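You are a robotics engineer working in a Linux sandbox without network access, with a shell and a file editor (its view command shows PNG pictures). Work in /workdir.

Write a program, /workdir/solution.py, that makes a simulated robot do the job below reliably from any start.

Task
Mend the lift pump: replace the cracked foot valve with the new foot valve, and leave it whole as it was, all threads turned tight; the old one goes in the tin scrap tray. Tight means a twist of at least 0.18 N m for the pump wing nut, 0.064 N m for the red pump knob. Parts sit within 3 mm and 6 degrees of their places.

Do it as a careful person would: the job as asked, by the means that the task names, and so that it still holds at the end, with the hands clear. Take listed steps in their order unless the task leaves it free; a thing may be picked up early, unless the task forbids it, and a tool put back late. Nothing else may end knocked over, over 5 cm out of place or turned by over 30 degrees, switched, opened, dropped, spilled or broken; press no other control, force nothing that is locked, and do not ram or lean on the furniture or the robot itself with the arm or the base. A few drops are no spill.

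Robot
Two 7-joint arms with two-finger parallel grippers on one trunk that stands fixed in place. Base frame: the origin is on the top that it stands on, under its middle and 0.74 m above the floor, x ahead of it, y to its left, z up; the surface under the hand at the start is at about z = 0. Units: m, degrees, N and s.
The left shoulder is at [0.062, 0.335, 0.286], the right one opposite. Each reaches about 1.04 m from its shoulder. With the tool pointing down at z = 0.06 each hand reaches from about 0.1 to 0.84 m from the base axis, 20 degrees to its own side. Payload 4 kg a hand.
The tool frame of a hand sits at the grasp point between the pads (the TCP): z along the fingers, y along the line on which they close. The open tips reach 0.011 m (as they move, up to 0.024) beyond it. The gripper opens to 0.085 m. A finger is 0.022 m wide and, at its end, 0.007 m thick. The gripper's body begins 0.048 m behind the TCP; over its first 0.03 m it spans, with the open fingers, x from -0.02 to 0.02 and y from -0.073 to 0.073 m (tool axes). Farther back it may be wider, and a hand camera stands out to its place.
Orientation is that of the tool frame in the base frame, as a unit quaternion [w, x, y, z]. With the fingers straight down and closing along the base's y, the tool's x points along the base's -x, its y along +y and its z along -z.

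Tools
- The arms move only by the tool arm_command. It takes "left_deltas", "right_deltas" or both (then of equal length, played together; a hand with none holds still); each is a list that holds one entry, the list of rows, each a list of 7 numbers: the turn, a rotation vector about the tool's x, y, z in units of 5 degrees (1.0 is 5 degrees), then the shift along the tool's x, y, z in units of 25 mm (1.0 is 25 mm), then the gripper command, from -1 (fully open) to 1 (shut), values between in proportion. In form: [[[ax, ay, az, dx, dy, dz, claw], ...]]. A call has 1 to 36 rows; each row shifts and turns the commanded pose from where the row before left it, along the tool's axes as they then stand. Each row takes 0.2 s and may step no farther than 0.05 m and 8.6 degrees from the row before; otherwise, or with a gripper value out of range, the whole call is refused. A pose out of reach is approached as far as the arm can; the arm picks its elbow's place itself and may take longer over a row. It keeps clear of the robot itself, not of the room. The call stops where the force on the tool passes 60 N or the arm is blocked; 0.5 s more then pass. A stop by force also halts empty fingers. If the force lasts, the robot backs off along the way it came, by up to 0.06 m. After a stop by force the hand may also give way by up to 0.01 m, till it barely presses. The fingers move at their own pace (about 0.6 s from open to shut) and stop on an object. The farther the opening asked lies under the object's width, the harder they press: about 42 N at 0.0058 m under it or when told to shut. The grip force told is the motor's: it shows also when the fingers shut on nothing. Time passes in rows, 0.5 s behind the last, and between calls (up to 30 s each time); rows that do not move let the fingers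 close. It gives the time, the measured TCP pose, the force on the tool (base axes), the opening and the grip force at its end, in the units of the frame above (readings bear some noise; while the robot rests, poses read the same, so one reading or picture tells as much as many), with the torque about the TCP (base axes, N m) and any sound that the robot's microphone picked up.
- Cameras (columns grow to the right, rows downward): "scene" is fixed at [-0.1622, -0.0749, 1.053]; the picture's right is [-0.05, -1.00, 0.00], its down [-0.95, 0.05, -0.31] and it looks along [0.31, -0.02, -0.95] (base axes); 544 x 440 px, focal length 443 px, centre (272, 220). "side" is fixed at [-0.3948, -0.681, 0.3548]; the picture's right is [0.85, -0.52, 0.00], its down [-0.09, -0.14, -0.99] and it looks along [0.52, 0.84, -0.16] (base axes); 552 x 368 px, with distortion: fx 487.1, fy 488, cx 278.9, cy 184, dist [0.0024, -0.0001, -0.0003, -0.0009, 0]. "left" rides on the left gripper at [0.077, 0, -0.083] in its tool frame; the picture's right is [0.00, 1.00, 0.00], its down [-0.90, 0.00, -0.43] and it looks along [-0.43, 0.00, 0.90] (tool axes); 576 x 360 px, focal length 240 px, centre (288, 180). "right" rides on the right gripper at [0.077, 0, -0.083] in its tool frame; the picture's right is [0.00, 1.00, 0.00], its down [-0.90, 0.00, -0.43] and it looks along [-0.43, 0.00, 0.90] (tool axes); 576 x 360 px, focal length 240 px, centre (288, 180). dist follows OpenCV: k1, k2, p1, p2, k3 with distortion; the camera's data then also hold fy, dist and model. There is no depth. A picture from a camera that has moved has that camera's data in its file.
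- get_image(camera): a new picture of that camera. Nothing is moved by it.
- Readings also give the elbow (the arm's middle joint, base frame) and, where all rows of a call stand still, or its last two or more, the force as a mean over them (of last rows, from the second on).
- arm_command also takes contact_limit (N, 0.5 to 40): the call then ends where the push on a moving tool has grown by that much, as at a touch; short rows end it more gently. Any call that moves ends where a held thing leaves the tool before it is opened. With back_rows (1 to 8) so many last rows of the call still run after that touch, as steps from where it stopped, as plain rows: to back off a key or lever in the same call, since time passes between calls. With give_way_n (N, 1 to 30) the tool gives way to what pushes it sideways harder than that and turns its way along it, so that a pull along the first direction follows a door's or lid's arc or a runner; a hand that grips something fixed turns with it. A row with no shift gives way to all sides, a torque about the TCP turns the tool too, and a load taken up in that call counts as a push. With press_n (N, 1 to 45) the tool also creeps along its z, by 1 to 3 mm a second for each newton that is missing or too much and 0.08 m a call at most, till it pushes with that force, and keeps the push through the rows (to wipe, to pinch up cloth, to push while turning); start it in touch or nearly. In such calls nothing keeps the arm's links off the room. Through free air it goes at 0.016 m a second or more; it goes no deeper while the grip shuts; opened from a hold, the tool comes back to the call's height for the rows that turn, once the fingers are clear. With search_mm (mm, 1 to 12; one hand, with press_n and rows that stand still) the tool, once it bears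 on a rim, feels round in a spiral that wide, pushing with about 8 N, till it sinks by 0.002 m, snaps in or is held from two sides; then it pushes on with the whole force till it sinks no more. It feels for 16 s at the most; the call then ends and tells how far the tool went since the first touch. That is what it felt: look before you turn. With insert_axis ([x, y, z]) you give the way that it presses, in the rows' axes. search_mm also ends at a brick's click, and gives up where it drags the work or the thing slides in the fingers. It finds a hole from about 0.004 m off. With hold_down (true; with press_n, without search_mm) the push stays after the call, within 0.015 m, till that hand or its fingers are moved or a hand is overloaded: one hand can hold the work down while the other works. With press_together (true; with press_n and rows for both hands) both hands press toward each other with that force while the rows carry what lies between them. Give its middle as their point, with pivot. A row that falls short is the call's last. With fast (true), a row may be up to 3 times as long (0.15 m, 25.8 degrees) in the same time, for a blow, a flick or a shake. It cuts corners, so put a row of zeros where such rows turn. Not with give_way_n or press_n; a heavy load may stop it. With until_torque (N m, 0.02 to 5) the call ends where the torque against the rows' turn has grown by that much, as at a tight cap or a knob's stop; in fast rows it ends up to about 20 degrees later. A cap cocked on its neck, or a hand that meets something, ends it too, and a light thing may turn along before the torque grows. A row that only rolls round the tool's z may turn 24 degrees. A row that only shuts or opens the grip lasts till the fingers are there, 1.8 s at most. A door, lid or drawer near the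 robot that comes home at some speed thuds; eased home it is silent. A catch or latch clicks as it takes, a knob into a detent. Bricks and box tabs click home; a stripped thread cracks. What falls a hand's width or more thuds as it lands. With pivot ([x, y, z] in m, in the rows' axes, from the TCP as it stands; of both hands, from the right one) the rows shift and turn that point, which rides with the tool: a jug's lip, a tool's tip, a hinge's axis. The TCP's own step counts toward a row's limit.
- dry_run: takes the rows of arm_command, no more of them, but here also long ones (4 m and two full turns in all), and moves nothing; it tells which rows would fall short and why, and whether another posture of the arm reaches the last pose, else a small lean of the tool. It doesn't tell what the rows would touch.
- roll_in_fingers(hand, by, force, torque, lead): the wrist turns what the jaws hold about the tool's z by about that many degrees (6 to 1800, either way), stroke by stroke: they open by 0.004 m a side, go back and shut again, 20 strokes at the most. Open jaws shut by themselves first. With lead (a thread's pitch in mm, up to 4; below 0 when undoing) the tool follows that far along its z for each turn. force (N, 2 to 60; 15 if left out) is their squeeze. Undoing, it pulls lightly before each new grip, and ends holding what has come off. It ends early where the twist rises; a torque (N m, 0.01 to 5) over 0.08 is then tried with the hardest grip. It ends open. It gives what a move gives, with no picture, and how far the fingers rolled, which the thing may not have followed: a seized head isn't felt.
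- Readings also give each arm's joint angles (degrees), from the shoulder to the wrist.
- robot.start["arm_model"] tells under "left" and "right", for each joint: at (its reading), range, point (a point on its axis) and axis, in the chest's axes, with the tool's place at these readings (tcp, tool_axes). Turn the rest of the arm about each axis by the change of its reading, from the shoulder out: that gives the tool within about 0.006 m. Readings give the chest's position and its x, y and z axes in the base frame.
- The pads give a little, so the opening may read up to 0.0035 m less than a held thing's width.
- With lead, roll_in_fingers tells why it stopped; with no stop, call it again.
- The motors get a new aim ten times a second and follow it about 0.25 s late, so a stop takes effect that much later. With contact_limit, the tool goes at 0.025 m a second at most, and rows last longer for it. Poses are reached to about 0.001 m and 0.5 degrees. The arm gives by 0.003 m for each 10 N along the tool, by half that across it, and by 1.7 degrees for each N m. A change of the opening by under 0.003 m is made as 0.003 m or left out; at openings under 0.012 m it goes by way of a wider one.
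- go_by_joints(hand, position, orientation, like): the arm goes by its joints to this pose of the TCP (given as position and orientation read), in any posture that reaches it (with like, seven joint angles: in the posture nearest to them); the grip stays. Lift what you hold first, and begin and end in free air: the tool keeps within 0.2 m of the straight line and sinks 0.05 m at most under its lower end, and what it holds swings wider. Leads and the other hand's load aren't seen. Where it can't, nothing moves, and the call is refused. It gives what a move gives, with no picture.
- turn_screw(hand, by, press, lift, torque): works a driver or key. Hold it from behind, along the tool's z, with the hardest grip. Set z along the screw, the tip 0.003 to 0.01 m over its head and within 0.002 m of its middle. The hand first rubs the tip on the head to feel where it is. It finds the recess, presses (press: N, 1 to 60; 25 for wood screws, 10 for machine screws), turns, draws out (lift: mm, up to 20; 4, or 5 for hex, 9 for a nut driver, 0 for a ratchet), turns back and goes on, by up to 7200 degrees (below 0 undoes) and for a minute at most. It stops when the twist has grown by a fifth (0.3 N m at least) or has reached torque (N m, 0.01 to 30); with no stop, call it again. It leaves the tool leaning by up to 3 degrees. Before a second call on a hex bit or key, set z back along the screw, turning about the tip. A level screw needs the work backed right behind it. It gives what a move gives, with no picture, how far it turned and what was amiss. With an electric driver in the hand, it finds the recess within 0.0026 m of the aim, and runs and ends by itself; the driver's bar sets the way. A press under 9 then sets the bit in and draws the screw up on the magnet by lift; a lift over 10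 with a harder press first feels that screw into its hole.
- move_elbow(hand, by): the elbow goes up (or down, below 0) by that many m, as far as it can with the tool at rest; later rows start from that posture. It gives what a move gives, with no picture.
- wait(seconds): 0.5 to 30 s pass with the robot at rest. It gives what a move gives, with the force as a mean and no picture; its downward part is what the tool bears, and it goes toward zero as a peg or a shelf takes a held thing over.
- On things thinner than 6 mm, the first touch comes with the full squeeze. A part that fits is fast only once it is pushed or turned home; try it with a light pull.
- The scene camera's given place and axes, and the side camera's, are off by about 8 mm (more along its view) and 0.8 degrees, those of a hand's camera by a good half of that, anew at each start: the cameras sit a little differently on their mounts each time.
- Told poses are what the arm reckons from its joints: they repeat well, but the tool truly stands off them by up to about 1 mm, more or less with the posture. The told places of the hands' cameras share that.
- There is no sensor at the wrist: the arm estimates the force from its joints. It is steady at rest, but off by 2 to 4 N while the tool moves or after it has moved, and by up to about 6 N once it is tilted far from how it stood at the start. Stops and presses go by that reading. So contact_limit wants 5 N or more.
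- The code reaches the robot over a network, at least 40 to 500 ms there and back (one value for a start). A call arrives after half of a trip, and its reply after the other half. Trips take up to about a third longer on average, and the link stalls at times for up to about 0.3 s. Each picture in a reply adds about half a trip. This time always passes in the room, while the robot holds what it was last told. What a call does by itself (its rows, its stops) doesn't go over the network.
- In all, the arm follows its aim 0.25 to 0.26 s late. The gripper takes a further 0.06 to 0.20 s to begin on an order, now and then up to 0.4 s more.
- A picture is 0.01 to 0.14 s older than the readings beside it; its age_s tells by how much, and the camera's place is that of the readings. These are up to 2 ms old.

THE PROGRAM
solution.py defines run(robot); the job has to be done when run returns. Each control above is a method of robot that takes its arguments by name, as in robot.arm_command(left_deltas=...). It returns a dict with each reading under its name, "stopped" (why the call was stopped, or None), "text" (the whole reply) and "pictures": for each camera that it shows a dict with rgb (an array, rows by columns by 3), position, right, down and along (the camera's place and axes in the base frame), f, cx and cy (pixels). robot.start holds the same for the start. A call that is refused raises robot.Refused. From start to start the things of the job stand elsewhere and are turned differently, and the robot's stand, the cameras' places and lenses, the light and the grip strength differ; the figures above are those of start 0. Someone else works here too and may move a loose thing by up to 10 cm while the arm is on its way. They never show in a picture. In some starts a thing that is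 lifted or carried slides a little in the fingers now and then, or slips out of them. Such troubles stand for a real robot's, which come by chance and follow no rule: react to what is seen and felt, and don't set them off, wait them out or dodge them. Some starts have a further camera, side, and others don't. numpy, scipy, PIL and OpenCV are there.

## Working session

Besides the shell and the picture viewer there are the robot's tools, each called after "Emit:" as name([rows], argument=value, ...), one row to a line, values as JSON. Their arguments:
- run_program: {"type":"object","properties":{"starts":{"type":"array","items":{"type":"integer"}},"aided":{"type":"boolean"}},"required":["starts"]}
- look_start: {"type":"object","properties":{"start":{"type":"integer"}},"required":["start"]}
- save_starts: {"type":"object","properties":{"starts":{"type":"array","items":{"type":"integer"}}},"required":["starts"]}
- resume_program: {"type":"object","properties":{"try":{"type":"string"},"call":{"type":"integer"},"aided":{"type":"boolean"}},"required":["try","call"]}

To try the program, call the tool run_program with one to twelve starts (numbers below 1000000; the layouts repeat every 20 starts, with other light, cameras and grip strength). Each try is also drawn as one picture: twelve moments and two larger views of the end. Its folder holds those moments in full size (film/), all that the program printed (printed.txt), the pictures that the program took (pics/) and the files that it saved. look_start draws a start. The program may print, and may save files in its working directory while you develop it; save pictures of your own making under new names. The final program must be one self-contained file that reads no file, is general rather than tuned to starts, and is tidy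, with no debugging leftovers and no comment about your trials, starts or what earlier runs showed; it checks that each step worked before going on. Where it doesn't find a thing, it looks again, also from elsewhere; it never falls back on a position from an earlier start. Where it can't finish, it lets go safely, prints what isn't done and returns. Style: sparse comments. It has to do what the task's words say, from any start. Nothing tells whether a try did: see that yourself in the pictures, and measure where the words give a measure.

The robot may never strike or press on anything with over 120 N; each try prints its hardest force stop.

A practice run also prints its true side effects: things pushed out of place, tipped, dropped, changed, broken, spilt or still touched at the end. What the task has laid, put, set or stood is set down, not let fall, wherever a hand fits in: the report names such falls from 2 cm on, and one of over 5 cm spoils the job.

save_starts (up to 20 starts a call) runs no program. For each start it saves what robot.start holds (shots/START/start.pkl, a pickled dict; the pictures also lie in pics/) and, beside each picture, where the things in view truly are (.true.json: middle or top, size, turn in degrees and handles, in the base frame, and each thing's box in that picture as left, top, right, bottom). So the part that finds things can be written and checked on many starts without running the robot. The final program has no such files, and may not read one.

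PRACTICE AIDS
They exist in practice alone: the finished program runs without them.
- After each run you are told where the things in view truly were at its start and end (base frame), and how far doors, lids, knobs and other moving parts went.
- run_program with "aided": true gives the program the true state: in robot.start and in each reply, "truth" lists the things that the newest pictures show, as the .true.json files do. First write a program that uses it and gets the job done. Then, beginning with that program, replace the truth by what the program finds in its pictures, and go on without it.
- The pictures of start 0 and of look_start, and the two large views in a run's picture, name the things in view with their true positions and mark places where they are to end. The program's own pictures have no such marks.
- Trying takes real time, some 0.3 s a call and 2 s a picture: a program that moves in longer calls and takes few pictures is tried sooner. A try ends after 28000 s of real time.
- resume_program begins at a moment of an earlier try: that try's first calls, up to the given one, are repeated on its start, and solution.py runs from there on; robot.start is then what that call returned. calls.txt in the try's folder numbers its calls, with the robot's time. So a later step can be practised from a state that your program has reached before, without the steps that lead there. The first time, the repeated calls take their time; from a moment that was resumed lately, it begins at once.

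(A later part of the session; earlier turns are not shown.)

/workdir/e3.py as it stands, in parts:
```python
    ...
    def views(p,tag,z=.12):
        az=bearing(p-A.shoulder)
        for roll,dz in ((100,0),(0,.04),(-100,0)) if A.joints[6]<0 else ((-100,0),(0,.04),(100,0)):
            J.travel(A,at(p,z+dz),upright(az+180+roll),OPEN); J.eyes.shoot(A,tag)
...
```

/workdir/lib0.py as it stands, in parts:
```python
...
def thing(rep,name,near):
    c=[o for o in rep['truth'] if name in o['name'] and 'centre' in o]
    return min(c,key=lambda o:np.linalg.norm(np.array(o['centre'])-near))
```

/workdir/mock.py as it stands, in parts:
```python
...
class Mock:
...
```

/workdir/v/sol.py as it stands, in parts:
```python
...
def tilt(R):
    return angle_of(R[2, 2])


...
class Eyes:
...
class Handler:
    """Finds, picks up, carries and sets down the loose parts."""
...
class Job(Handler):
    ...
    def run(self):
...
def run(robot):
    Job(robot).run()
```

View /workdir/v/a.png

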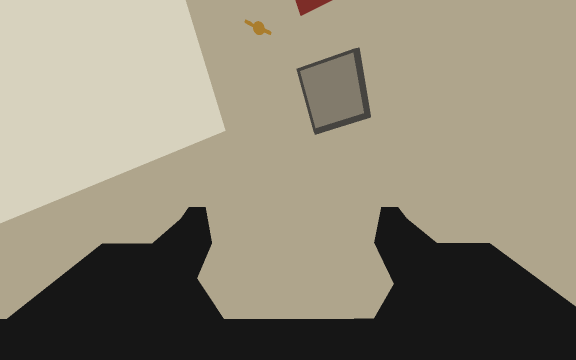

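```bash
cd /workdir && export OMP_NUM_THREADS=1 OPENBLAS_NUM_THREADS=1 && cat > t65.py <<'EOF'
import mock, numpy as np, sys, cv2
S=mock.S
np.set_printoptions(precision=3,suppress=True)
m=mock.Mock(int(sys.argv[1]),sys.argv[2])
_s,_st=S.Eyes.search,S.Handler.study
ims=[]
def search(self,thing,views,*a):
    r=_s(self,thing,views,*a)
    if thing.name=='barrel': print('search',round(r[0],2),r[1] and (r[1].p,round(S.tilt(r[1].R))),'eye',views[0].told[0]); ims.append(cv2.resize(m.last,(384,240)))
    return r
def study(self,*a):
    r=_st(self,*a); print('study',round(r[0],2),r[1].p); return r
S.Eyes.search,S.Handler.study=search,study
S.run(m); print([(o.name,o.p,round(S.tilt(o.R)),round(o.yaw)) for o in m.O], m.leaf.p)
ims=(ims+[0*ims[0]]*12)[:12]; cv2.imwrite('v/a.png',np.vstack([np.hstack(ims[k:k+3]) for k in range(0,12,3)])[...,::-1])
EOF
python3 t65.py 51 B | cut -c1-400
```

```text
Trying again: the barrel slipped out
search 0 None eye [ 0.38  -0.096  0.403]
search 0 None eye [ 0.514 -0.103  0.403]
search 0 None eye [ 0.442 -0.215  0.403]
search 0 None eye [-0.16  -0.037  1.358]
search 0 None eye [ 0.303 -0.141  0.403]
search 0 None eye [ 0.367 -0.282  0.403]
search 0 None eye [0.41  0.064 0.403]
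search 0 None eye [ 0.51  -0.054  0.403]
search 0 None eye [0.365 0.293 0.403]
search 0 None eye [0.305 0.15  0.403]
Stopped, as the barrel is nowhere to be seen. Not done: take off the barrel; put the cracked valve in the tray; put in the new valve; put in the barrel; put on the plunger and cover; tighten the first wing nut; tighten the second wing nut; take the hand away.
[('n1', array([0.33 , 0.005, 0.   ]), 0, -60), ('n2', array([0.33 , 0.095, 0.   ]), 0, -45), ('plunger', array([ 0.375, -0.34 ,  0.   ]), 0, -150), ('barrel', array([ 0.445, -0.138,  0.025]), 90, 128), ('old', array([0.21 , 0.005, 0.03 ]), 0, -90), ('new', array([ 0.166, -0.283,  0.   ]), 0, -90)] [ 0.5   -0.019  0.   ]
```

View /workdir/v/a.png

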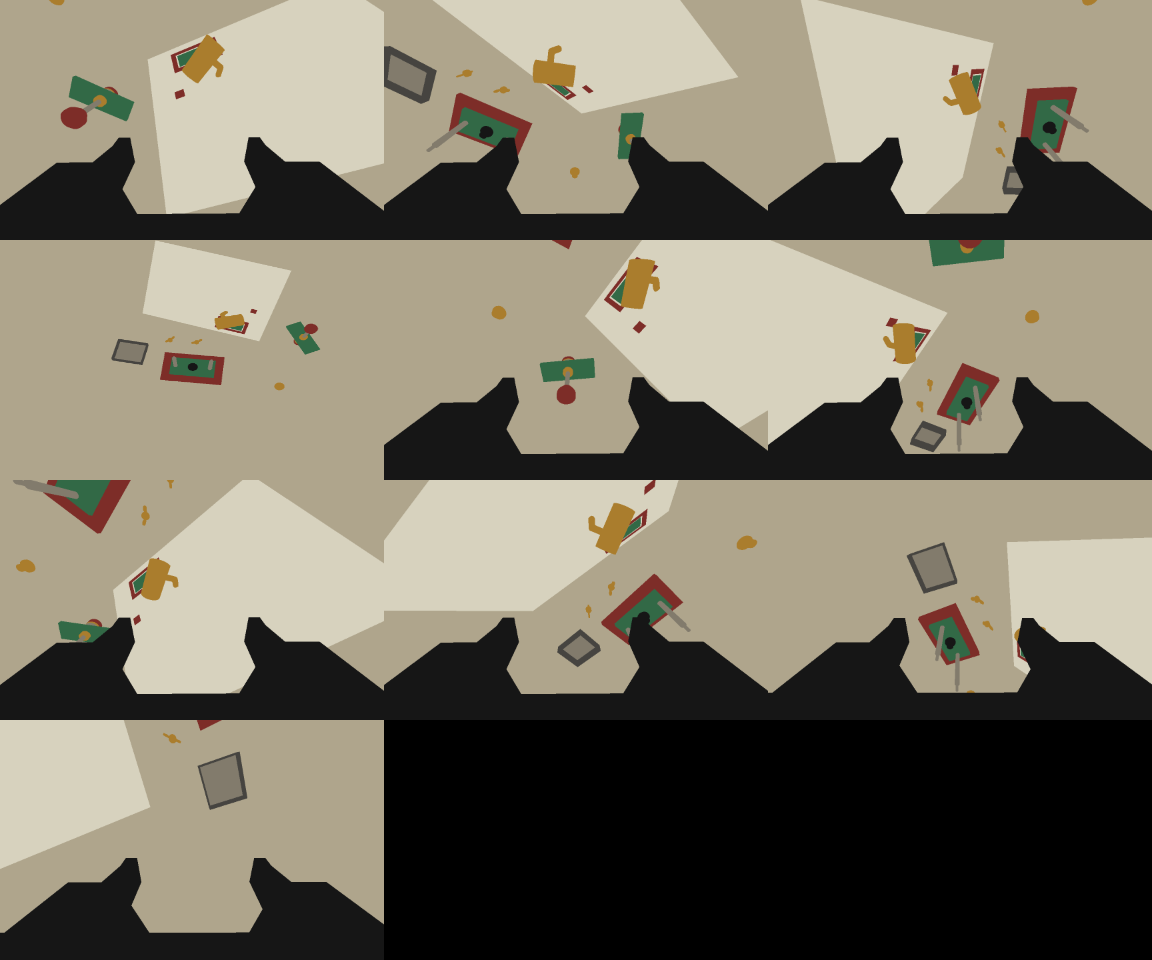

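```bash
cd /workdir && python3 build.py final && cp solution.py old/final_061.py && rm -rf old/src_061 && cp -r src old/src_061 && python3 -m pyflakes solution.py 2>/dev/null; grep -nE "truth|log\(|open\(|pickle" solution.py | grep -v "log(rgb\|log(share"; wc solution.py
```

```text
 1561  9896 78571 solution.py
```

Emit:
run_program(starts=[264,265,266,267,268,269,270,271,272,273,274,275])

```text
start 264: the program ran to its end; ended at 585 s after 277 calls; force stops 0; side effects: none; picture: runs/061_start264/film.png
truly, at the start (base frame, m): new foot valve middle [0.261, -0.146, 0.011], turned 106.0 degrees; pump barrel middle [0.24, 0.105, 0.075], turned -90.0 degrees; pump plunger middle [0.26, 0.105, 0.119], turned -90.0 degrees; pump cover middle [0.26, 0.105, 0.142], turned -90.0 degrees; pump wing nut middle [0.26, 0.161, 0.153], turned -90.0 degrees; pump wing nut middle [0.26, 0.049, 0.153], turned -90.0 degrees; red pump knob middle [0.26, 0.105, 0.195], turned -90.0 degrees; tin scrap tray top [0.222, 0.343, 0.004], turned -75.0 degrees; leaflet middle [0.602, -0.003, 0.133], turned -75.0 degrees
truly, at the end (base frame, m): new foot valve middle [0.26, 0.105, 0.041], turned -180.0 degrees; pump barrel middle [0.241, 0.106, 0.075], turned -92.0 degrees; pump plunger middle [0.26, 0.106, 0.119], turned -90.0 degrees; pump cover middle [0.261, 0.106, 0.142], turned -90.0 degrees; pump wing nut middle [0.26, 0.161, 0.153], turned -62.0 degrees; pump wing nut middle [0.26, 0.049, 0.153], turned -75.0 degrees; red pump knob middle [0.26, 0.106, 0.195], turned -90.0 degrees; cracked foot valve middle [0.224, 0.344, 0.015], turned -90.0 degrees; tin scrap tray top [0.222, 0.343, 0.004], turned -75.0 degrees
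The pump is mended.

start 265: the program ran to its end; ended at 476 s after 294 calls; force stops 0; side effects: none; picture: runs/061_start265/film.png
truly, at the start (base frame, m): new foot valve middle [0.063, -0.11, 0.011], turned -47.0 degrees; pump barrel middle [0.19, 0.005, 0.075], turned -90.0 degrees; pump plunger middle [0.21, 0.005, 0.119], turned -90.0 degrees; white rod guide middle [0.21, 0.005, 0.123], turned -90.0 degrees; pump cover middle [0.21, 0.005, 0.142], turned -90.0 degrees; pump wing nut middle [0.21, 0.061, 0.153], turned -90.0 degrees; pump wing nut middle [0.21, -0.051, 0.153], turned -90.0 degrees; red pump knob middle [0.21, 0.005, 0.195], turned -90.0 degrees; tin scrap tray top [0.16, 0.197, 0.004], turned -58.0 degrees; leaflet middle [0.505, 0.006, 0.133], turned -97.0 degrees; tin scrap tray middle [0.16, 0.197, 0.012], turned -58.0 degrees
truly, at the end (base frame, m): new foot valve middle [0.211, 0.004, 0.041], turned 18.0 degrees; pump barrel middle [0.19, 0.005, 0.075], turned -91.0 degrees; pump plunger middle [0.21, 0.005, 0.119], turned -90.0 degrees; white rod guide middle [0.211, 0.004, 0.123], turned -90.0 degrees; pump cover middle [0.21, 0.004, 0.142], turned -90.0 degrees; pump wing nut middle [0.21, 0.061, 0.153], turned -94.0 degrees; pump wing nut middle [0.21, -0.051, 0.153], turned -82.0 degrees; red pump knob middle [0.21, 0.005, 0.195], turned -90.0 degrees; cracked foot valve middle [0.166, 0.2, 0.015], turned -150.0 degrees; tin scrap tray top [0.16, 0.197, 0.004], turned -58.0 degrees
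The pump is mended.

start 266: the program ran to its end; ended at 475 s after 291 calls; force stops 0; side effects: none; picture: runs/061_start266/film.png
truly, at the start (base frame, m): new foot valve middle [0.073, -0.187, 0.011], turned 27.0 degrees; pump barrel middle [0.19, 0.055, 0.075], turned -90.0 degrees; pump plunger middle [0.21, 0.055, 0.119], turned -90.0 degrees; white rod guide middle [0.21, 0.055, 0.123], turned -90.0 degrees; pump cover middle [0.21, 0.055, 0.142], turned -90.0 degrees; pump wing nut middle [0.21, 0.111, 0.153], turned -90.0 degrees; pump wing nut middle [0.21, -0.001, 0.153], turned -90.0 degrees; red pump knob middle [0.21, 0.055, 0.195], turned -90.0 degrees; tin scrap tray top [0.315, 0.228, 0.004], turned -63.0 degrees; leaflet middle [0.62, -0.005, 0.133], turned -89.0 degrees; tin scrap tray middle [0.315, 0.228, 0.012], turned -63.0 degrees
truly, at the end (base frame, m): new foot valve middle [0.21, 0.055, 0.041], turned -48.0 degrees; pump barrel middle [0.191, 0.055, 0.075], turned -91.0 degrees; pump plunger middle [0.21, 0.056, 0.119], turned -90.0 degrees; white rod guide middle [0.21, 0.055, 0.123], turned -90.0 degrees; pump cover middle [0.21, 0.055, 0.142], turned -90.0 degrees; pump wing nut middle [0.21, 0.111, 0.153], turned -88.0 degrees; pump wing nut middle [0.21, -0.001, 0.153], turned -81.0 degrees; red pump knob middle [0.21, 0.056, 0.195], turned -90.0 degrees; cracked foot valve middle [0.317, 0.229, 0.015], turned -105.0 degrees; tin scrap tray top [0.315, 0.228, 0.004], turned -63.0 degrees
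The pump is mended.

start 267: the program ran to its end; ended at 513 s after 281 calls; force stops 0; side effects: none; picture: runs/061_start267/film.png
truly, at the start (base frame, m): new foot valve middle [0.543, 0.237, 0.011], turned -44.0 degrees; pump barrel middle [0.455, 0.11, 0.075], turned -180.0 degrees; pump plunger middle [0.455, 0.09, 0.119], turned -180.0 degrees; white rod guide middle [0.455, 0.09, 0.123], turned -180.0 degrees; pump cover middle [0.455, 0.09, 0.142], turned -180.0 degrees; pump wing nut middle [0.511, 0.09, 0.153], turned -180.0 degrees; pump wing nut middle [0.399, 0.09, 0.153], turned -180.0 degrees; red pump knob middle [0.455, 0.09, 0.195], turned -180.0 degrees; tin scrap tray top [0.634, 0.02, 0.004], turned 171.0 degrees; leaflet middle [0.47, -0.231, 0.133], turned 178.0 degrees; tin scrap tray middle [0.634, 0.02, 0.012], turned 171.0 degrees
truly, at the end (base frame, m): new foot valve middle [0.455, 0.09, 0.041], turned -111.0 degrees; pump barrel middle [0.455, 0.109, 0.075], turned 179.0 degrees; pump plunger middle [0.456, 0.089, 0.119], turned 180.0 degrees; white rod guide middle [0.455, 0.09, 0.123], turned 180.0 degrees; pump cover middle [0.455, 0.09, 0.142], turned 180.0 degrees; pump wing nut middle [0.511, 0.09, 0.153], turned 147.0 degrees; pump wing nut middle [0.399, 0.09, 0.153], turned -162.0 degrees; red pump knob middle [0.456, 0.089, 0.195], turned 180.0 degrees; cracked foot valve middle [0.634, 0.017, 0.015], turned 165.0 degrees; tin scrap tray top [0.634, 0.02, 0.004], turned 171.0 degrees
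The pump is mended.

start 268: the program ran to its end; ended at 490 s after 295 calls; force stops 0; side effects: none; picture: runs/061_start268/film.png
truly, at the start (base frame, m): new foot valve middle [0.23, -0.228, 0.011], turned -1.0 degrees; pump barrel middle [0.24, 0.155, 0.075], turned -90.0 degrees; pump plunger middle [0.26, 0.155, 0.119], turned -90.0 degrees; white rod guide middle [0.26, 0.155, 0.123], turned -90.0 degrees; pump cover middle [0.26, 0.155, 0.142], turned -90.0 degrees; pump wing nut middle [0.26, 0.211, 0.153], turned -90.0 degrees; pump wing nut middle [0.26, 0.099, 0.153], turned -90.0 degrees; red pump knob middle [0.26, 0.155, 0.195], turned -90.0 degrees; tin scrap tray top [0.271, 0.398, 0.004], turned -69.0 degrees; tin scrap tray middle [0.271, 0.398, 0.012], turned -69.0 degrees; leaflet middle [0.561, 0.188, 0.133], turned -84.0 degrees
truly, at the end (base frame, m): new foot valve middle [0.261, 0.154, 0.041], turned 118.0 degrees; pump barrel middle [0.241, 0.155, 0.075], turned -91.0 degrees; pump plunger middle [0.26, 0.154, 0.119], turned -90.0 degrees; white rod guide middle [0.26, 0.155, 0.123], turned -90.0 degrees; pump cover middle [0.261, 0.155, 0.142], turned -90.0 degrees; pump wing nut middle [0.26, 0.211, 0.153], turned -88.0 degrees; pump wing nut middle [0.26, 0.099, 0.153], turned -92.0 degrees; red pump knob middle [0.26, 0.154, 0.195], turned -90.0 degrees; cracked foot valve middle [0.278, 0.398, 0.015], turned -136.0 degrees; tin scrap tray top [0.271, 0.398, 0.004], turned -69.0 degrees
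The pump is mended.

start 269: the program ran to its end; ended at 553 s after 315 calls; force stops 0; side effects: none; picture: runs/061_start269/film.png
truly, at the start (base frame, m): new foot valve middle [0.199, -0.187, 0.011], turned 149.0 degrees; pump barrel middle [0.19, 0.005, 0.075], turned -90.0 degrees; pump plunger middle [0.21, 0.005, 0.119], turned -90.0 degrees; white rod guide middle [0.21, 0.005, 0.123], turned -90.0 degrees; pump cover middle [0.21, 0.005, 0.142], turned -90.0 degrees; pump wing nut middle [0.21, 0.061, 0.153], turned -90.0 degrees; pump wing nut middle [0.21, -0.051, 0.153], turned -90.0 degrees; red pump knob middle [0.21, 0.005, 0.195], turned -90.0 degrees; tin scrap tray top [0.209, 0.237, 0.004], turned -102.0 degrees; leaflet middle [0.542, -0.1, 0.133], turned -102.0 degrees; tin scrap tray middle [0.209, 0.237, 0.012], turned -102.0 degrees
truly, at the end (base frame, m): new foot valve middle [0.21, 0.005, 0.041], turned -134.0 degrees; pump barrel middle [0.19, 0.005, 0.075], turned -91.0 degrees; pump plunger middle [0.21, 0.006, 0.119], turned -90.0 degrees; white rod guide middle [0.21, 0.005, 0.123], turned -90.0 degrees; pump cover middle [0.209, 0.005, 0.142], turned -90.0 degrees; pump wing nut middle [0.21, 0.061, 0.153], turned -85.0 degrees; pump wing nut middle [0.21, -0.051, 0.153], turned 105.0 degrees; red pump knob middle [0.21, 0.006, 0.195], turned -90.0 degrees; cracked foot valve middle [0.214, 0.242, 0.015], turned -90.0 degrees; tin scrap tray top [0.209, 0.237, 0.004], turned -102.0 degrees; leaflet middle [0.542, -0.1, 0.133], turned -102.0 degrees
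Trying again: the fingers missed the first wing nut
The pump is mended.

start 270: the program ran to its end; ended at 471 s after 278 calls; force stops 0; side effects: none; picture: runs/061_start270/film.png
truly, at the start (base frame, m): new foot valve middle [0.328, -0.032, 0.011], turned 100.0 degrees; pump barrel middle [0.355, 0.11, 0.075], turned -180.0 degrees; pump plunger middle [0.355, 0.09, 0.119], turned 180.0 degrees; white rod guide middle [0.355, 0.09, 0.123], turned 180.0 degrees; pump cover middle [0.355, 0.09, 0.142], turned -180.0 degrees; pump wing nut middle [0.411, 0.09, 0.153], turned -180.0 degrees; pump wing nut middle [0.299, 0.09, 0.153], turned -180.0 degrees; red pump knob middle [0.355, 0.09, 0.195], turned 180.0 degrees; tin scrap tray top [0.563, 0.173, 0.004], turned -161.0 degrees; leaflet middle [0.409, -0.248, 0.133], turned -170.0 degrees; tin scrap tray middle [0.563, 0.173, 0.012], turned -161.0 degrees
truly, at the end (base frame, m): new foot valve middle [0.354, 0.09, 0.041], turned 98.0 degrees; pump barrel middle [0.355, 0.109, 0.075], turned 178.0 degrees; pump plunger middle [0.355, 0.09, 0.119], turned -180.0 degrees; white rod guide middle [0.355, 0.089, 0.123], turned -180.0 degrees; pump cover middle [0.355, 0.089, 0.142], turned 180.0 degrees; pump wing nut middle [0.411, 0.09, 0.153], turned 161.0 degrees; pump wing nut middle [0.299, 0.09, 0.153], turned 174.0 degrees; red pump knob middle [0.355, 0.09, 0.195], turned -180.0 degrees; cracked foot valve middle [0.563, 0.168, 0.015], turned 180.0 degrees; tin scrap tray top [0.563, 0.173, 0.004], turned -161.0 degrees; leaflet middle [0.409, -0.248, 0.133], turned -170.0 degrees
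The pump is mended.

start 271: the program ran to its end; ended at 484 s after 293 calls; force stops 0; side effects: none; picture: runs/061_start271/film.png
truly, at the start (base frame, m): new foot valve middle [0.166, -0.283, 0.011], turned 30.0 degrees; pump barrel middle [0.19, 0.005, 0.075], turned -90.0 degrees; pump plunger middle [0.21, 0.005, 0.119], turned -90.0 degrees; white rod guide middle [0.21, 0.005, 0.123], turned -90.0 degrees; pump cover middle [0.21, 0.005, 0.142], turned -90.0 degrees; pump wing nut middle [0.21, 0.061, 0.153], turned -90.0 degrees; pump wing nut middle [0.21, -0.051, 0.153], turned -90.0 degrees; red pump knob middle [0.21, 0.005, 0.195], turned -90.0 degrees; tin scrap tray top [0.259, 0.219, 0.004], turned -95.0 degrees; leaflet middle [0.5, -0.019, 0.133], turned -102.0 degrees; tin scrap tray middle [0.259, 0.219, 0.012], turned -95.0 degrees
truly, at the end (base frame, m): new foot valve middle [0.209, 0.005, 0.041], turned 83.0 degrees; pump barrel middle [0.191, 0.005, 0.075], turned -91.0 degrees; pump plunger middle [0.211, 0.006, 0.119], turned -90.0 degrees; white rod guide middle [0.21, 0.006, 0.123], turned -90.0 degrees; pump cover middle [0.21, 0.006, 0.142], turned -90.0 degrees; pump wing nut middle [0.21, 0.061, 0.153], turned -77.0 degrees; pump wing nut middle [0.21, -0.051, 0.153], turned -70.0 degrees; red pump knob middle [0.211, 0.006, 0.195], turned -90.0 degrees; cracked foot valve middle [0.262, 0.223, 0.015], turned -105.0 degrees; tin scrap tray top [0.259, 0.219, 0.004], turned -95.0 degrees
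The pump is mended.

start 272: the program ran to its end; ended at 486 s after 291 calls; force stops 0; side effects: none; picture: runs/061_start272/film.png
truly, at the start (base frame, m): new foot valve middle [0.275, -0.266, 0.011], turned -162.0 degrees; pump barrel middle [0.19, 0.005, 0.075], turned -90.0 degrees; pump plunger middle [0.21, 0.005, 0.119], turned -90.0 degrees; white rod guide middle [0.21, 0.005, 0.123], turned -90.0 degrees; pump cover middle [0.21, 0.005, 0.142], turned -90.0 degrees; pump wing nut middle [0.21, 0.061, 0.153], turned -90.0 degrees; pump wing nut middle [0.21, -0.051, 0.153], turned -90.0 degrees; red pump knob middle [0.21, 0.005, 0.195], turned -90.0 degrees; tin scrap tray top [0.164, 0.176, 0.004], turned -77.0 degrees; leaflet middle [0.572, -0.075, 0.133], turned -96.0 degrees
truly, at the end (base frame, m): new foot valve middle [0.21, 0.004, 0.041], turned -6.0 degrees; pump barrel middle [0.191, 0.004, 0.075], turned -91.0 degrees; pump plunger middle [0.21, 0.005, 0.119], turned -90.0 degrees; white rod guide middle [0.21, 0.004, 0.123], turned -90.0 degrees; pump cover middle [0.21, 0.004, 0.142], turned -90.0 degrees; pump wing nut middle [0.21, 0.061, 0.153], turned -86.0 degrees; pump wing nut middle [0.21, -0.051, 0.153], turned -79.0 degrees; red pump knob middle [0.21, 0.005, 0.195], turned -90.0 degrees; cracked foot valve middle [0.167, 0.178, 0.015], turned -90.0 degrees; tin scrap tray top [0.164, 0.176, 0.004], turned -77.0 degrees; leaflet middle [0.572, -0.075, 0.133], turned -96.0 degrees
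The pump is mended.

start 273: the program ran to its end; ended at 523 s after 295 calls; force stops 0; side effects: none; picture: runs/061_start273/film.png
truly, at the start (base frame, m): new foot valve middle [0.243, -0.303, 0.011], turned 83.0 degrees; pump barrel middle [0.19, 0.055, 0.075], turned -90.0 degrees; pump plunger middle [0.21, 0.055, 0.119], turned -90.0 degrees; pump cover middle [0.21, 0.055, 0.142], turned -90.0 degrees; pump wing nut middle [0.21, 0.111, 0.153], turned -90.0 degrees; pump wing nut middle [0.21, -0.001, 0.153], turned -90.0 degrees; red pump knob middle [0.21, 0.055, 0.195], turned -90.0 degrees; tin scrap tray top [0.255, 0.273, 0.004], turned -98.0 degrees; leaflet middle [0.512, -0.072, 0.133], turned -84.0 degrees; tin scrap tray middle [0.255, 0.273, 0.012], turned -98.0 degrees
truly, at the end (base frame, m): new foot valve middle [0.211, 0.055, 0.041], turned 110.0 degrees; pump barrel middle [0.19, 0.056, 0.075], turned -91.0 degrees; pump plunger middle [0.209, 0.055, 0.119], turned -90.0 degrees; white rod guide middle [0.21, 0.055, 0.123], turned -90.0 degrees; pump cover middle [0.21, 0.056, 0.142], turned -90.0 degrees; pump wing nut middle [0.21, 0.111, 0.153], turned -80.0 degrees; pump wing nut middle [0.21, -0.001, 0.153], turned -76.0 degrees; red pump knob middle [0.209, 0.055, 0.195], turned -90.0 degrees; cracked foot valve middle [0.261, 0.277, 0.015], turned -105.0 degrees; tin scrap tray top [0.255, 0.273, 0.004], turned -98.0 degrees; leaflet middle [0.512, -0.072, 0.133], turned -84.0 degrees
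The pump is mended.

start 274: the program ran to its end; ended at 530 s after 293 calls; force stops 0; side effects: none; picture: runs/061_start274/film.png
truly, at the start (base frame, m): new foot valve middle [0.2, -0.189, 0.011], turned -24.0 degrees; pump barrel middle [0.14, 0.005, 0.075], turned -90.0 degrees; pump plunger middle [0.16, 0.005, 0.119], turned -90.0 degrees; white rod guide middle [0.16, 0.005, 0.123], turned -90.0 degrees; pump cover middle [0.16, 0.005, 0.142], turned -90.0 degrees; pump wing nut middle [0.16, 0.061, 0.153], turned -90.0 degrees; pump wing nut middle [0.16, -0.051, 0.153], turned -90.0 degrees; red pump knob middle [0.16, 0.005, 0.195], turned -90.0 degrees; tin scrap tray top [0.171, 0.187, 0.004], turned 14.0 degrees; leaflet middle [0.563, -0.067, 0.133], turned -87.0 degrees
truly, at the end (base frame, m): new foot valve middle [0.16, 0.004, 0.041], turned -60.0 degrees; pump barrel middle [0.141, 0.005, 0.075], turned -92.0 degrees; pump plunger middle [0.161, 0.005, 0.119], turned -90.0 degrees; white rod guide middle [0.16, 0.004, 0.123], turned -90.0 degrees; pump cover middle [0.16, 0.004, 0.142], turned -90.0 degrees; pump wing nut middle [0.16, 0.061, 0.153], turned -72.0 degrees; pump wing nut middle [0.16, -0.051, 0.153], turned -75.0 degrees; red pump knob middle [0.161, 0.005, 0.195], turned -90.0 degrees; cracked foot valve middle [0.177, 0.194, 0.015], turned -150.0 degrees; tin scrap tray top [0.171, 0.187, 0.004], turned 14.0 degrees; leaflet middle [0.563, -0.067, 0.133], turned -87.0 degrees
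The pump is mended.

start 275: the program ran to its end; ended at 539 s after 295 calls; force stops 0; side effects: none; picture: runs/061_start275/film.png
truly, at the start (base frame, m): new foot valve middle [0.095, -0.236, 0.011], turned -130.0 degrees; pump barrel middle [0.24, 0.105, 0.075], turned -90.0 degrees; pump plunger middle [0.26, 0.105, 0.119], turned -90.0 degrees; white rod guide middle [0.26, 0.105, 0.123], turned -90.0 degrees; pump cover middle [0.26, 0.105, 0.142], turned -90.0 degrees; pump wing nut middle [0.26, 0.161, 0.153], turned -90.0 degrees; pump wing nut middle [0.26, 0.049, 0.153], turned -90.0 degrees; red pump knob middle [0.26, 0.105, 0.195], turned -90.0 degrees; tin scrap tray top [0.295, 0.34, 0.004], turned -121.0 degrees; leaflet middle [0.554, 0.13, 0.133], turned -96.0 degrees; tin scrap tray middle [0.295, 0.34, 0.012], turned -121.0 degrees
truly, at the end (base frame, m): new foot valve middle [0.261, 0.104, 0.041], turned -72.0 degrees; pump barrel middle [0.24, 0.105, 0.075], turned -91.0 degrees; pump plunger middle [0.26, 0.106, 0.119], turned -91.0 degrees; white rod guide middle [0.26, 0.106, 0.123], turned -91.0 degrees; pump cover middle [0.26, 0.106, 0.142], turned -91.0 degrees; pump wing nut middle [0.26, 0.161, 0.153], turned -87.0 degrees; pump wing nut middle [0.26, 0.049, 0.153], turned -76.0 degrees; red pump knob middle [0.26, 0.106, 0.195], turned -91.0 degrees; cracked foot valve middle [0.299, 0.338, 0.015], turned -91.0 degrees; tin scrap tray top [0.295, 0.34, 0.004], turned -121.0 degrees
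The pump is mended.
```

```bash
cd /workdir && cmp solution.py old/final_061.py && cmp solution.py runs/061_start275/solution.py && echo "same file as tried"; for d in runs/061_start*; do echo "$d: $(tr '\n' '|' < $d/printed.txt)"; done; grep -nE "^(import|from) " solution.py; grep -nE "truth|pickle|imwrite|open\(" solution.py; grep -nE "#" solution.py
python3 - <<'EOF'
from PIL import Image, ImageDraw
import glob
fs=sorted(glob.glob('/workdir/runs/061_start*/film.png'))
M=Image.new('RGB',(4*480,3*300))
for k,f in enumerate(fs):
    im=Image.open(f); w,h=im.size
    M.paste(im.crop((0,600,w//2,h)).resize((480,300)),(k%4*480,k//4*300))
    ImageDraw.Draw(M).text((k%4*480+3,k//4*300+3),f.split('/')[-2][-3:],fill=(255,255,255))
M.save('/workdir/v/ends_061.png')
EOF
```

```text
same file as tried
runs/061_start264: The pump is mended.|
runs/061_start265: The pump is mended.|
runs/061_start266: The pump is mended.|
runs/061_start267: The pump is mended.|
runs/061_start268: The pump is mended.|
runs/061_start269: Trying again: the fingers missed the first wing nut|The pump is mended.|
runs/061_start270: The pump is mended.|
runs/061_start271: The pump is mended.|
runs/061_start272: The pump is mended.|
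runs/061_start273: The pump is mended.|
runs/061_start274: The pump is mended.|
runs/061_start275: The pump is mended.|
2:import copy
3:import re
4:from itertools import chain, islice, product
6:import cv2
7:import numpy as np
8:from scipy.spatial.transform import Rotation
212:    # The arm folds and unfolds straight ahead of its shoulder, so that the elbow never swings out sideways.
227:# Sizes of the pump; its frame has x along the studs and the spout towards -y.
443:        self.undone = 0.0  # degrees up its thread; None when it is off
637:# Ways in which a fit may move a thing: each row is a likely shift and turn.
904:# The shut fingertips go round a nut at this radius, so many degrees behind the wing that they push.
906:# N on a wing. The last push bears 11 to 19 mm from the stud, which makes 0.28 to 0.5 N m.
```

View /workdir/runs/061_start269/film.png

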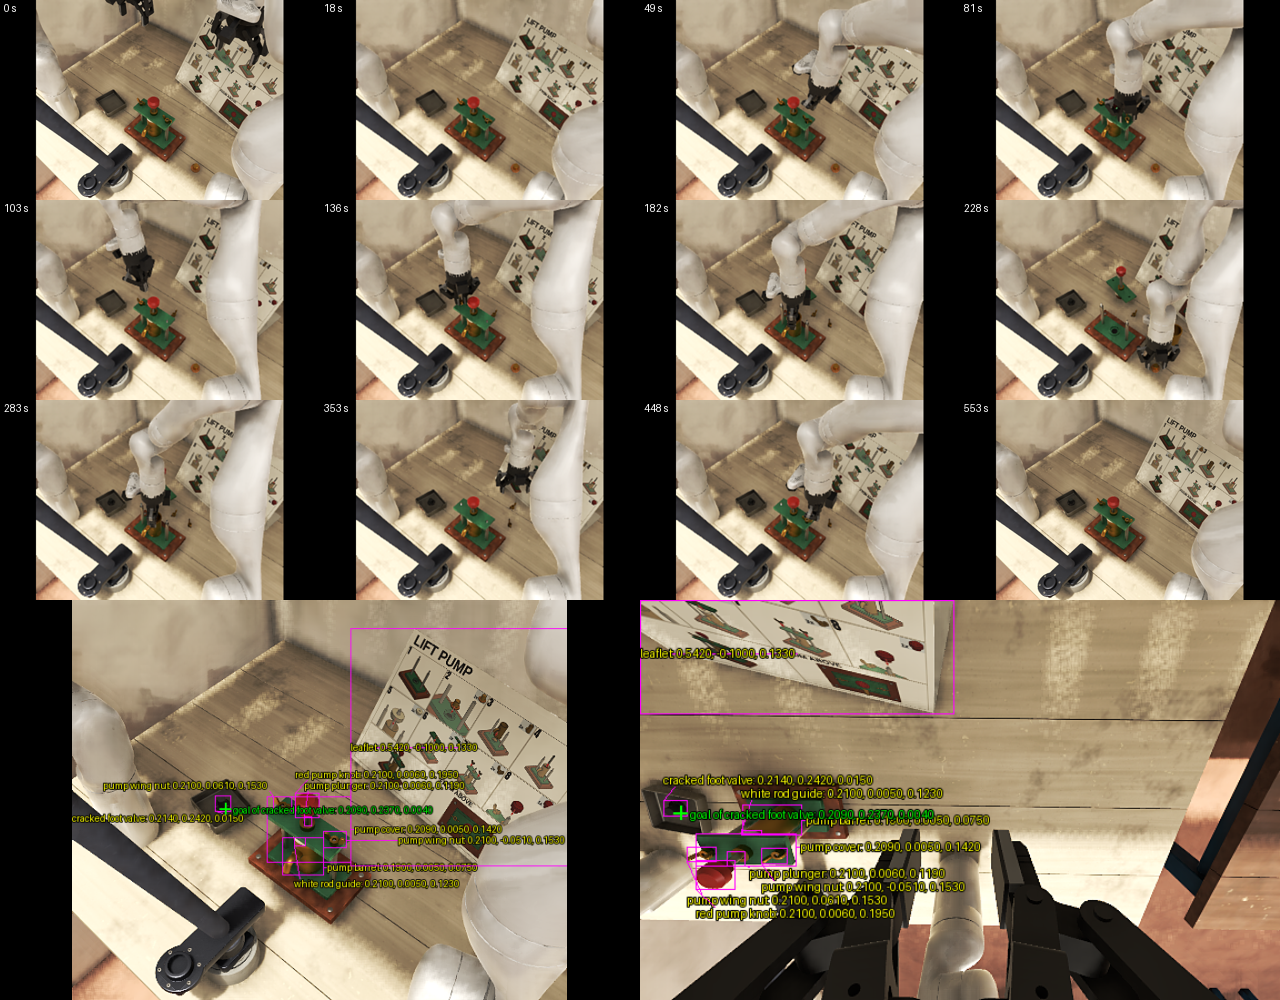

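View /workdir/v/ends_061.png

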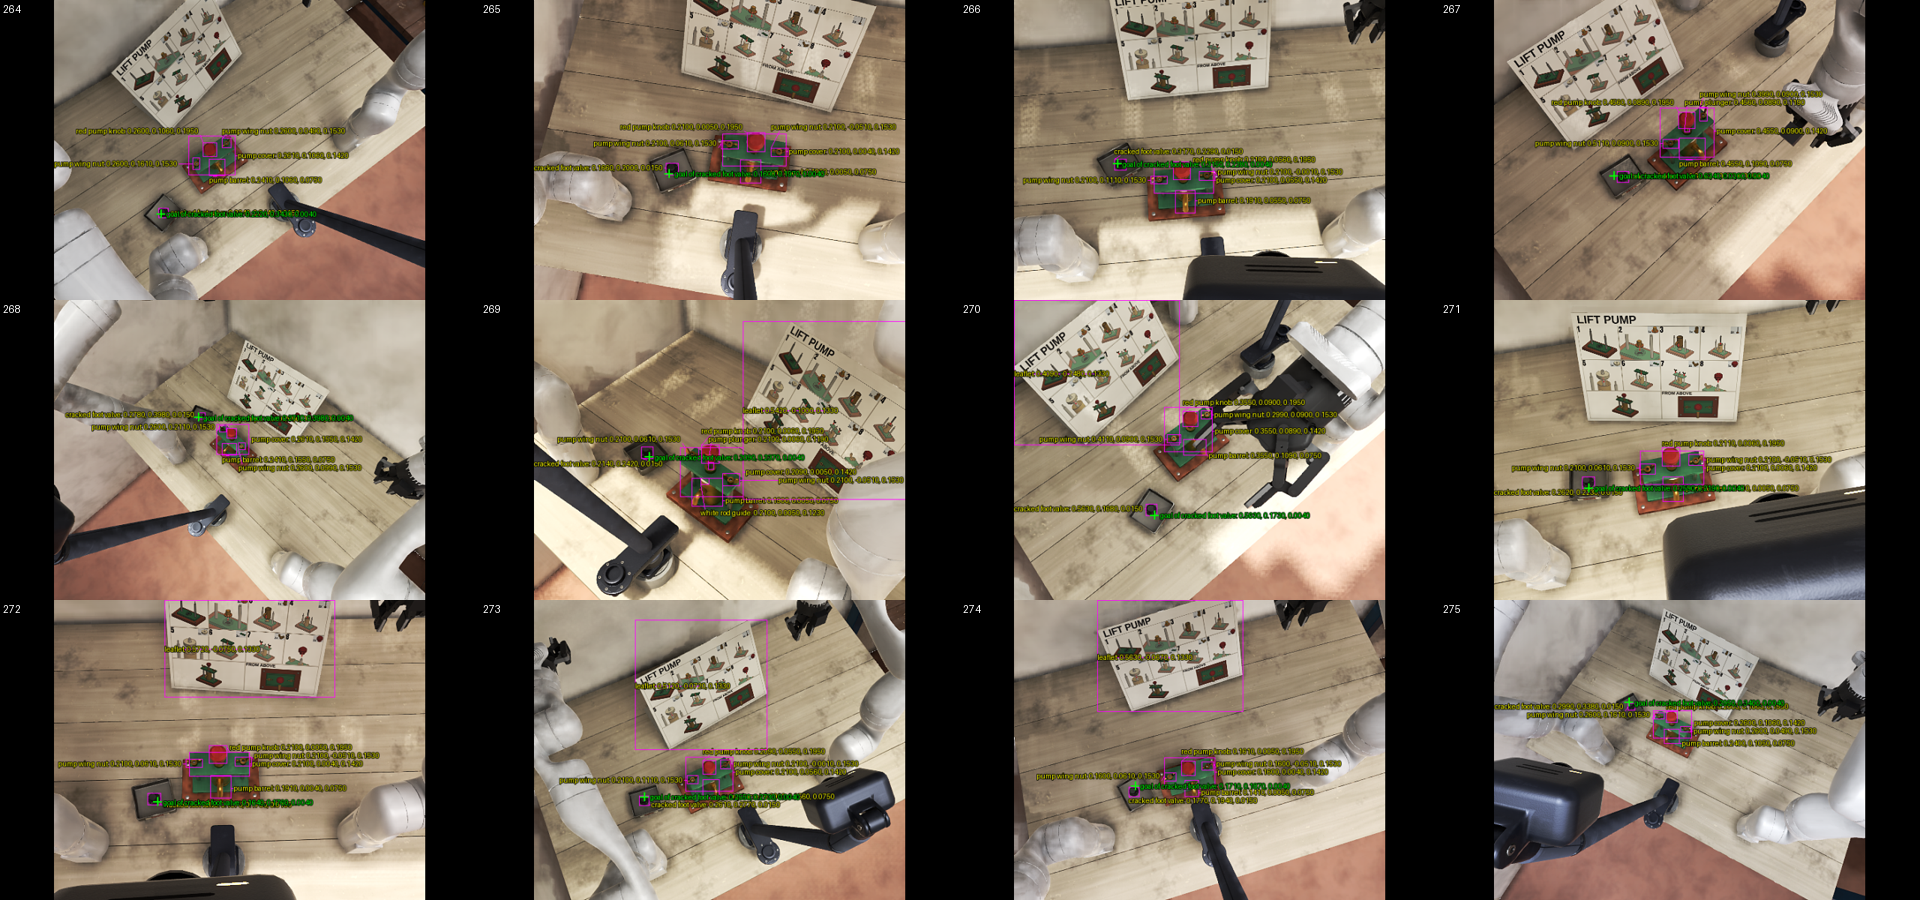

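```bash
cd /workdir && cmp solution.py old/final_061.py && echo same && wc -l solution.py && grep -nE "^(import|from) " solution.py && grep -nE "open\(|truth|pickle|imwrite|\.save" solution.py | head; ls; ls -d tries/* 2>/dev/null | tail -5
```

```text
same
1561 solution.py
2:import copy
3:import re
4:from itertools import chain, islice, product
6:import cv2
7:import numpy as np
8:from scipy.spatial.transform import Rotation
base.py
build.py
col.py
dbg.py
dims.pkl
dims.py
dv.py
e1.py
e2.py
e3.py
e4.py
e5.py
ed.py
ev.py
ev2.py
fv.py
geo.py
hook_drop.py
hook_knob.py
hook_nut.py
hook_phase.py
hook_probe.py
hook_shoot.py
hook_tight.py
hook_topple.py
hook_tray.py
hook_x.py
knob.py
knob2.py
lay.py
lay2.py
lg.sh
lib0.py
mock.py
mock_prev.py
mockdev.py
mont.py
nl.sh
old
pics
post.py
runs
seq.py
sh.py
shotlib.py
shots
solution.py
src
start0
summ.py
t1.py
t10.py
t11.py
t12.py
t13.py
t14.py
t15.py
t16.py
t17.py
t18.py
t19.py
t2.py
t20.py
t21.py
t22.py
t23.py
t24.py
t25.py
t26.py
t27.py
t28.py
t29.py
t3.py
t30.py
t31.py
t32.py
t33.py
t34.py
t35.py
t36.py
t37.py
t38.py
t39.py
t4.py
t40.py
t41.py
t42.py
t43.py
t44.py
t45.py
t46.py
t47.py
t48.py
t49.py
t5.py
t50.py
t51.py
t52.py
t53.py
t54.py
t55.py
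t56.py
t57.py
t58.py
t59.py
t6.py
t60.py
t61.py
t62.py
t63.py
t64.py
t65.py
t7.py
t8.py
t9.py
v
vis.py
```

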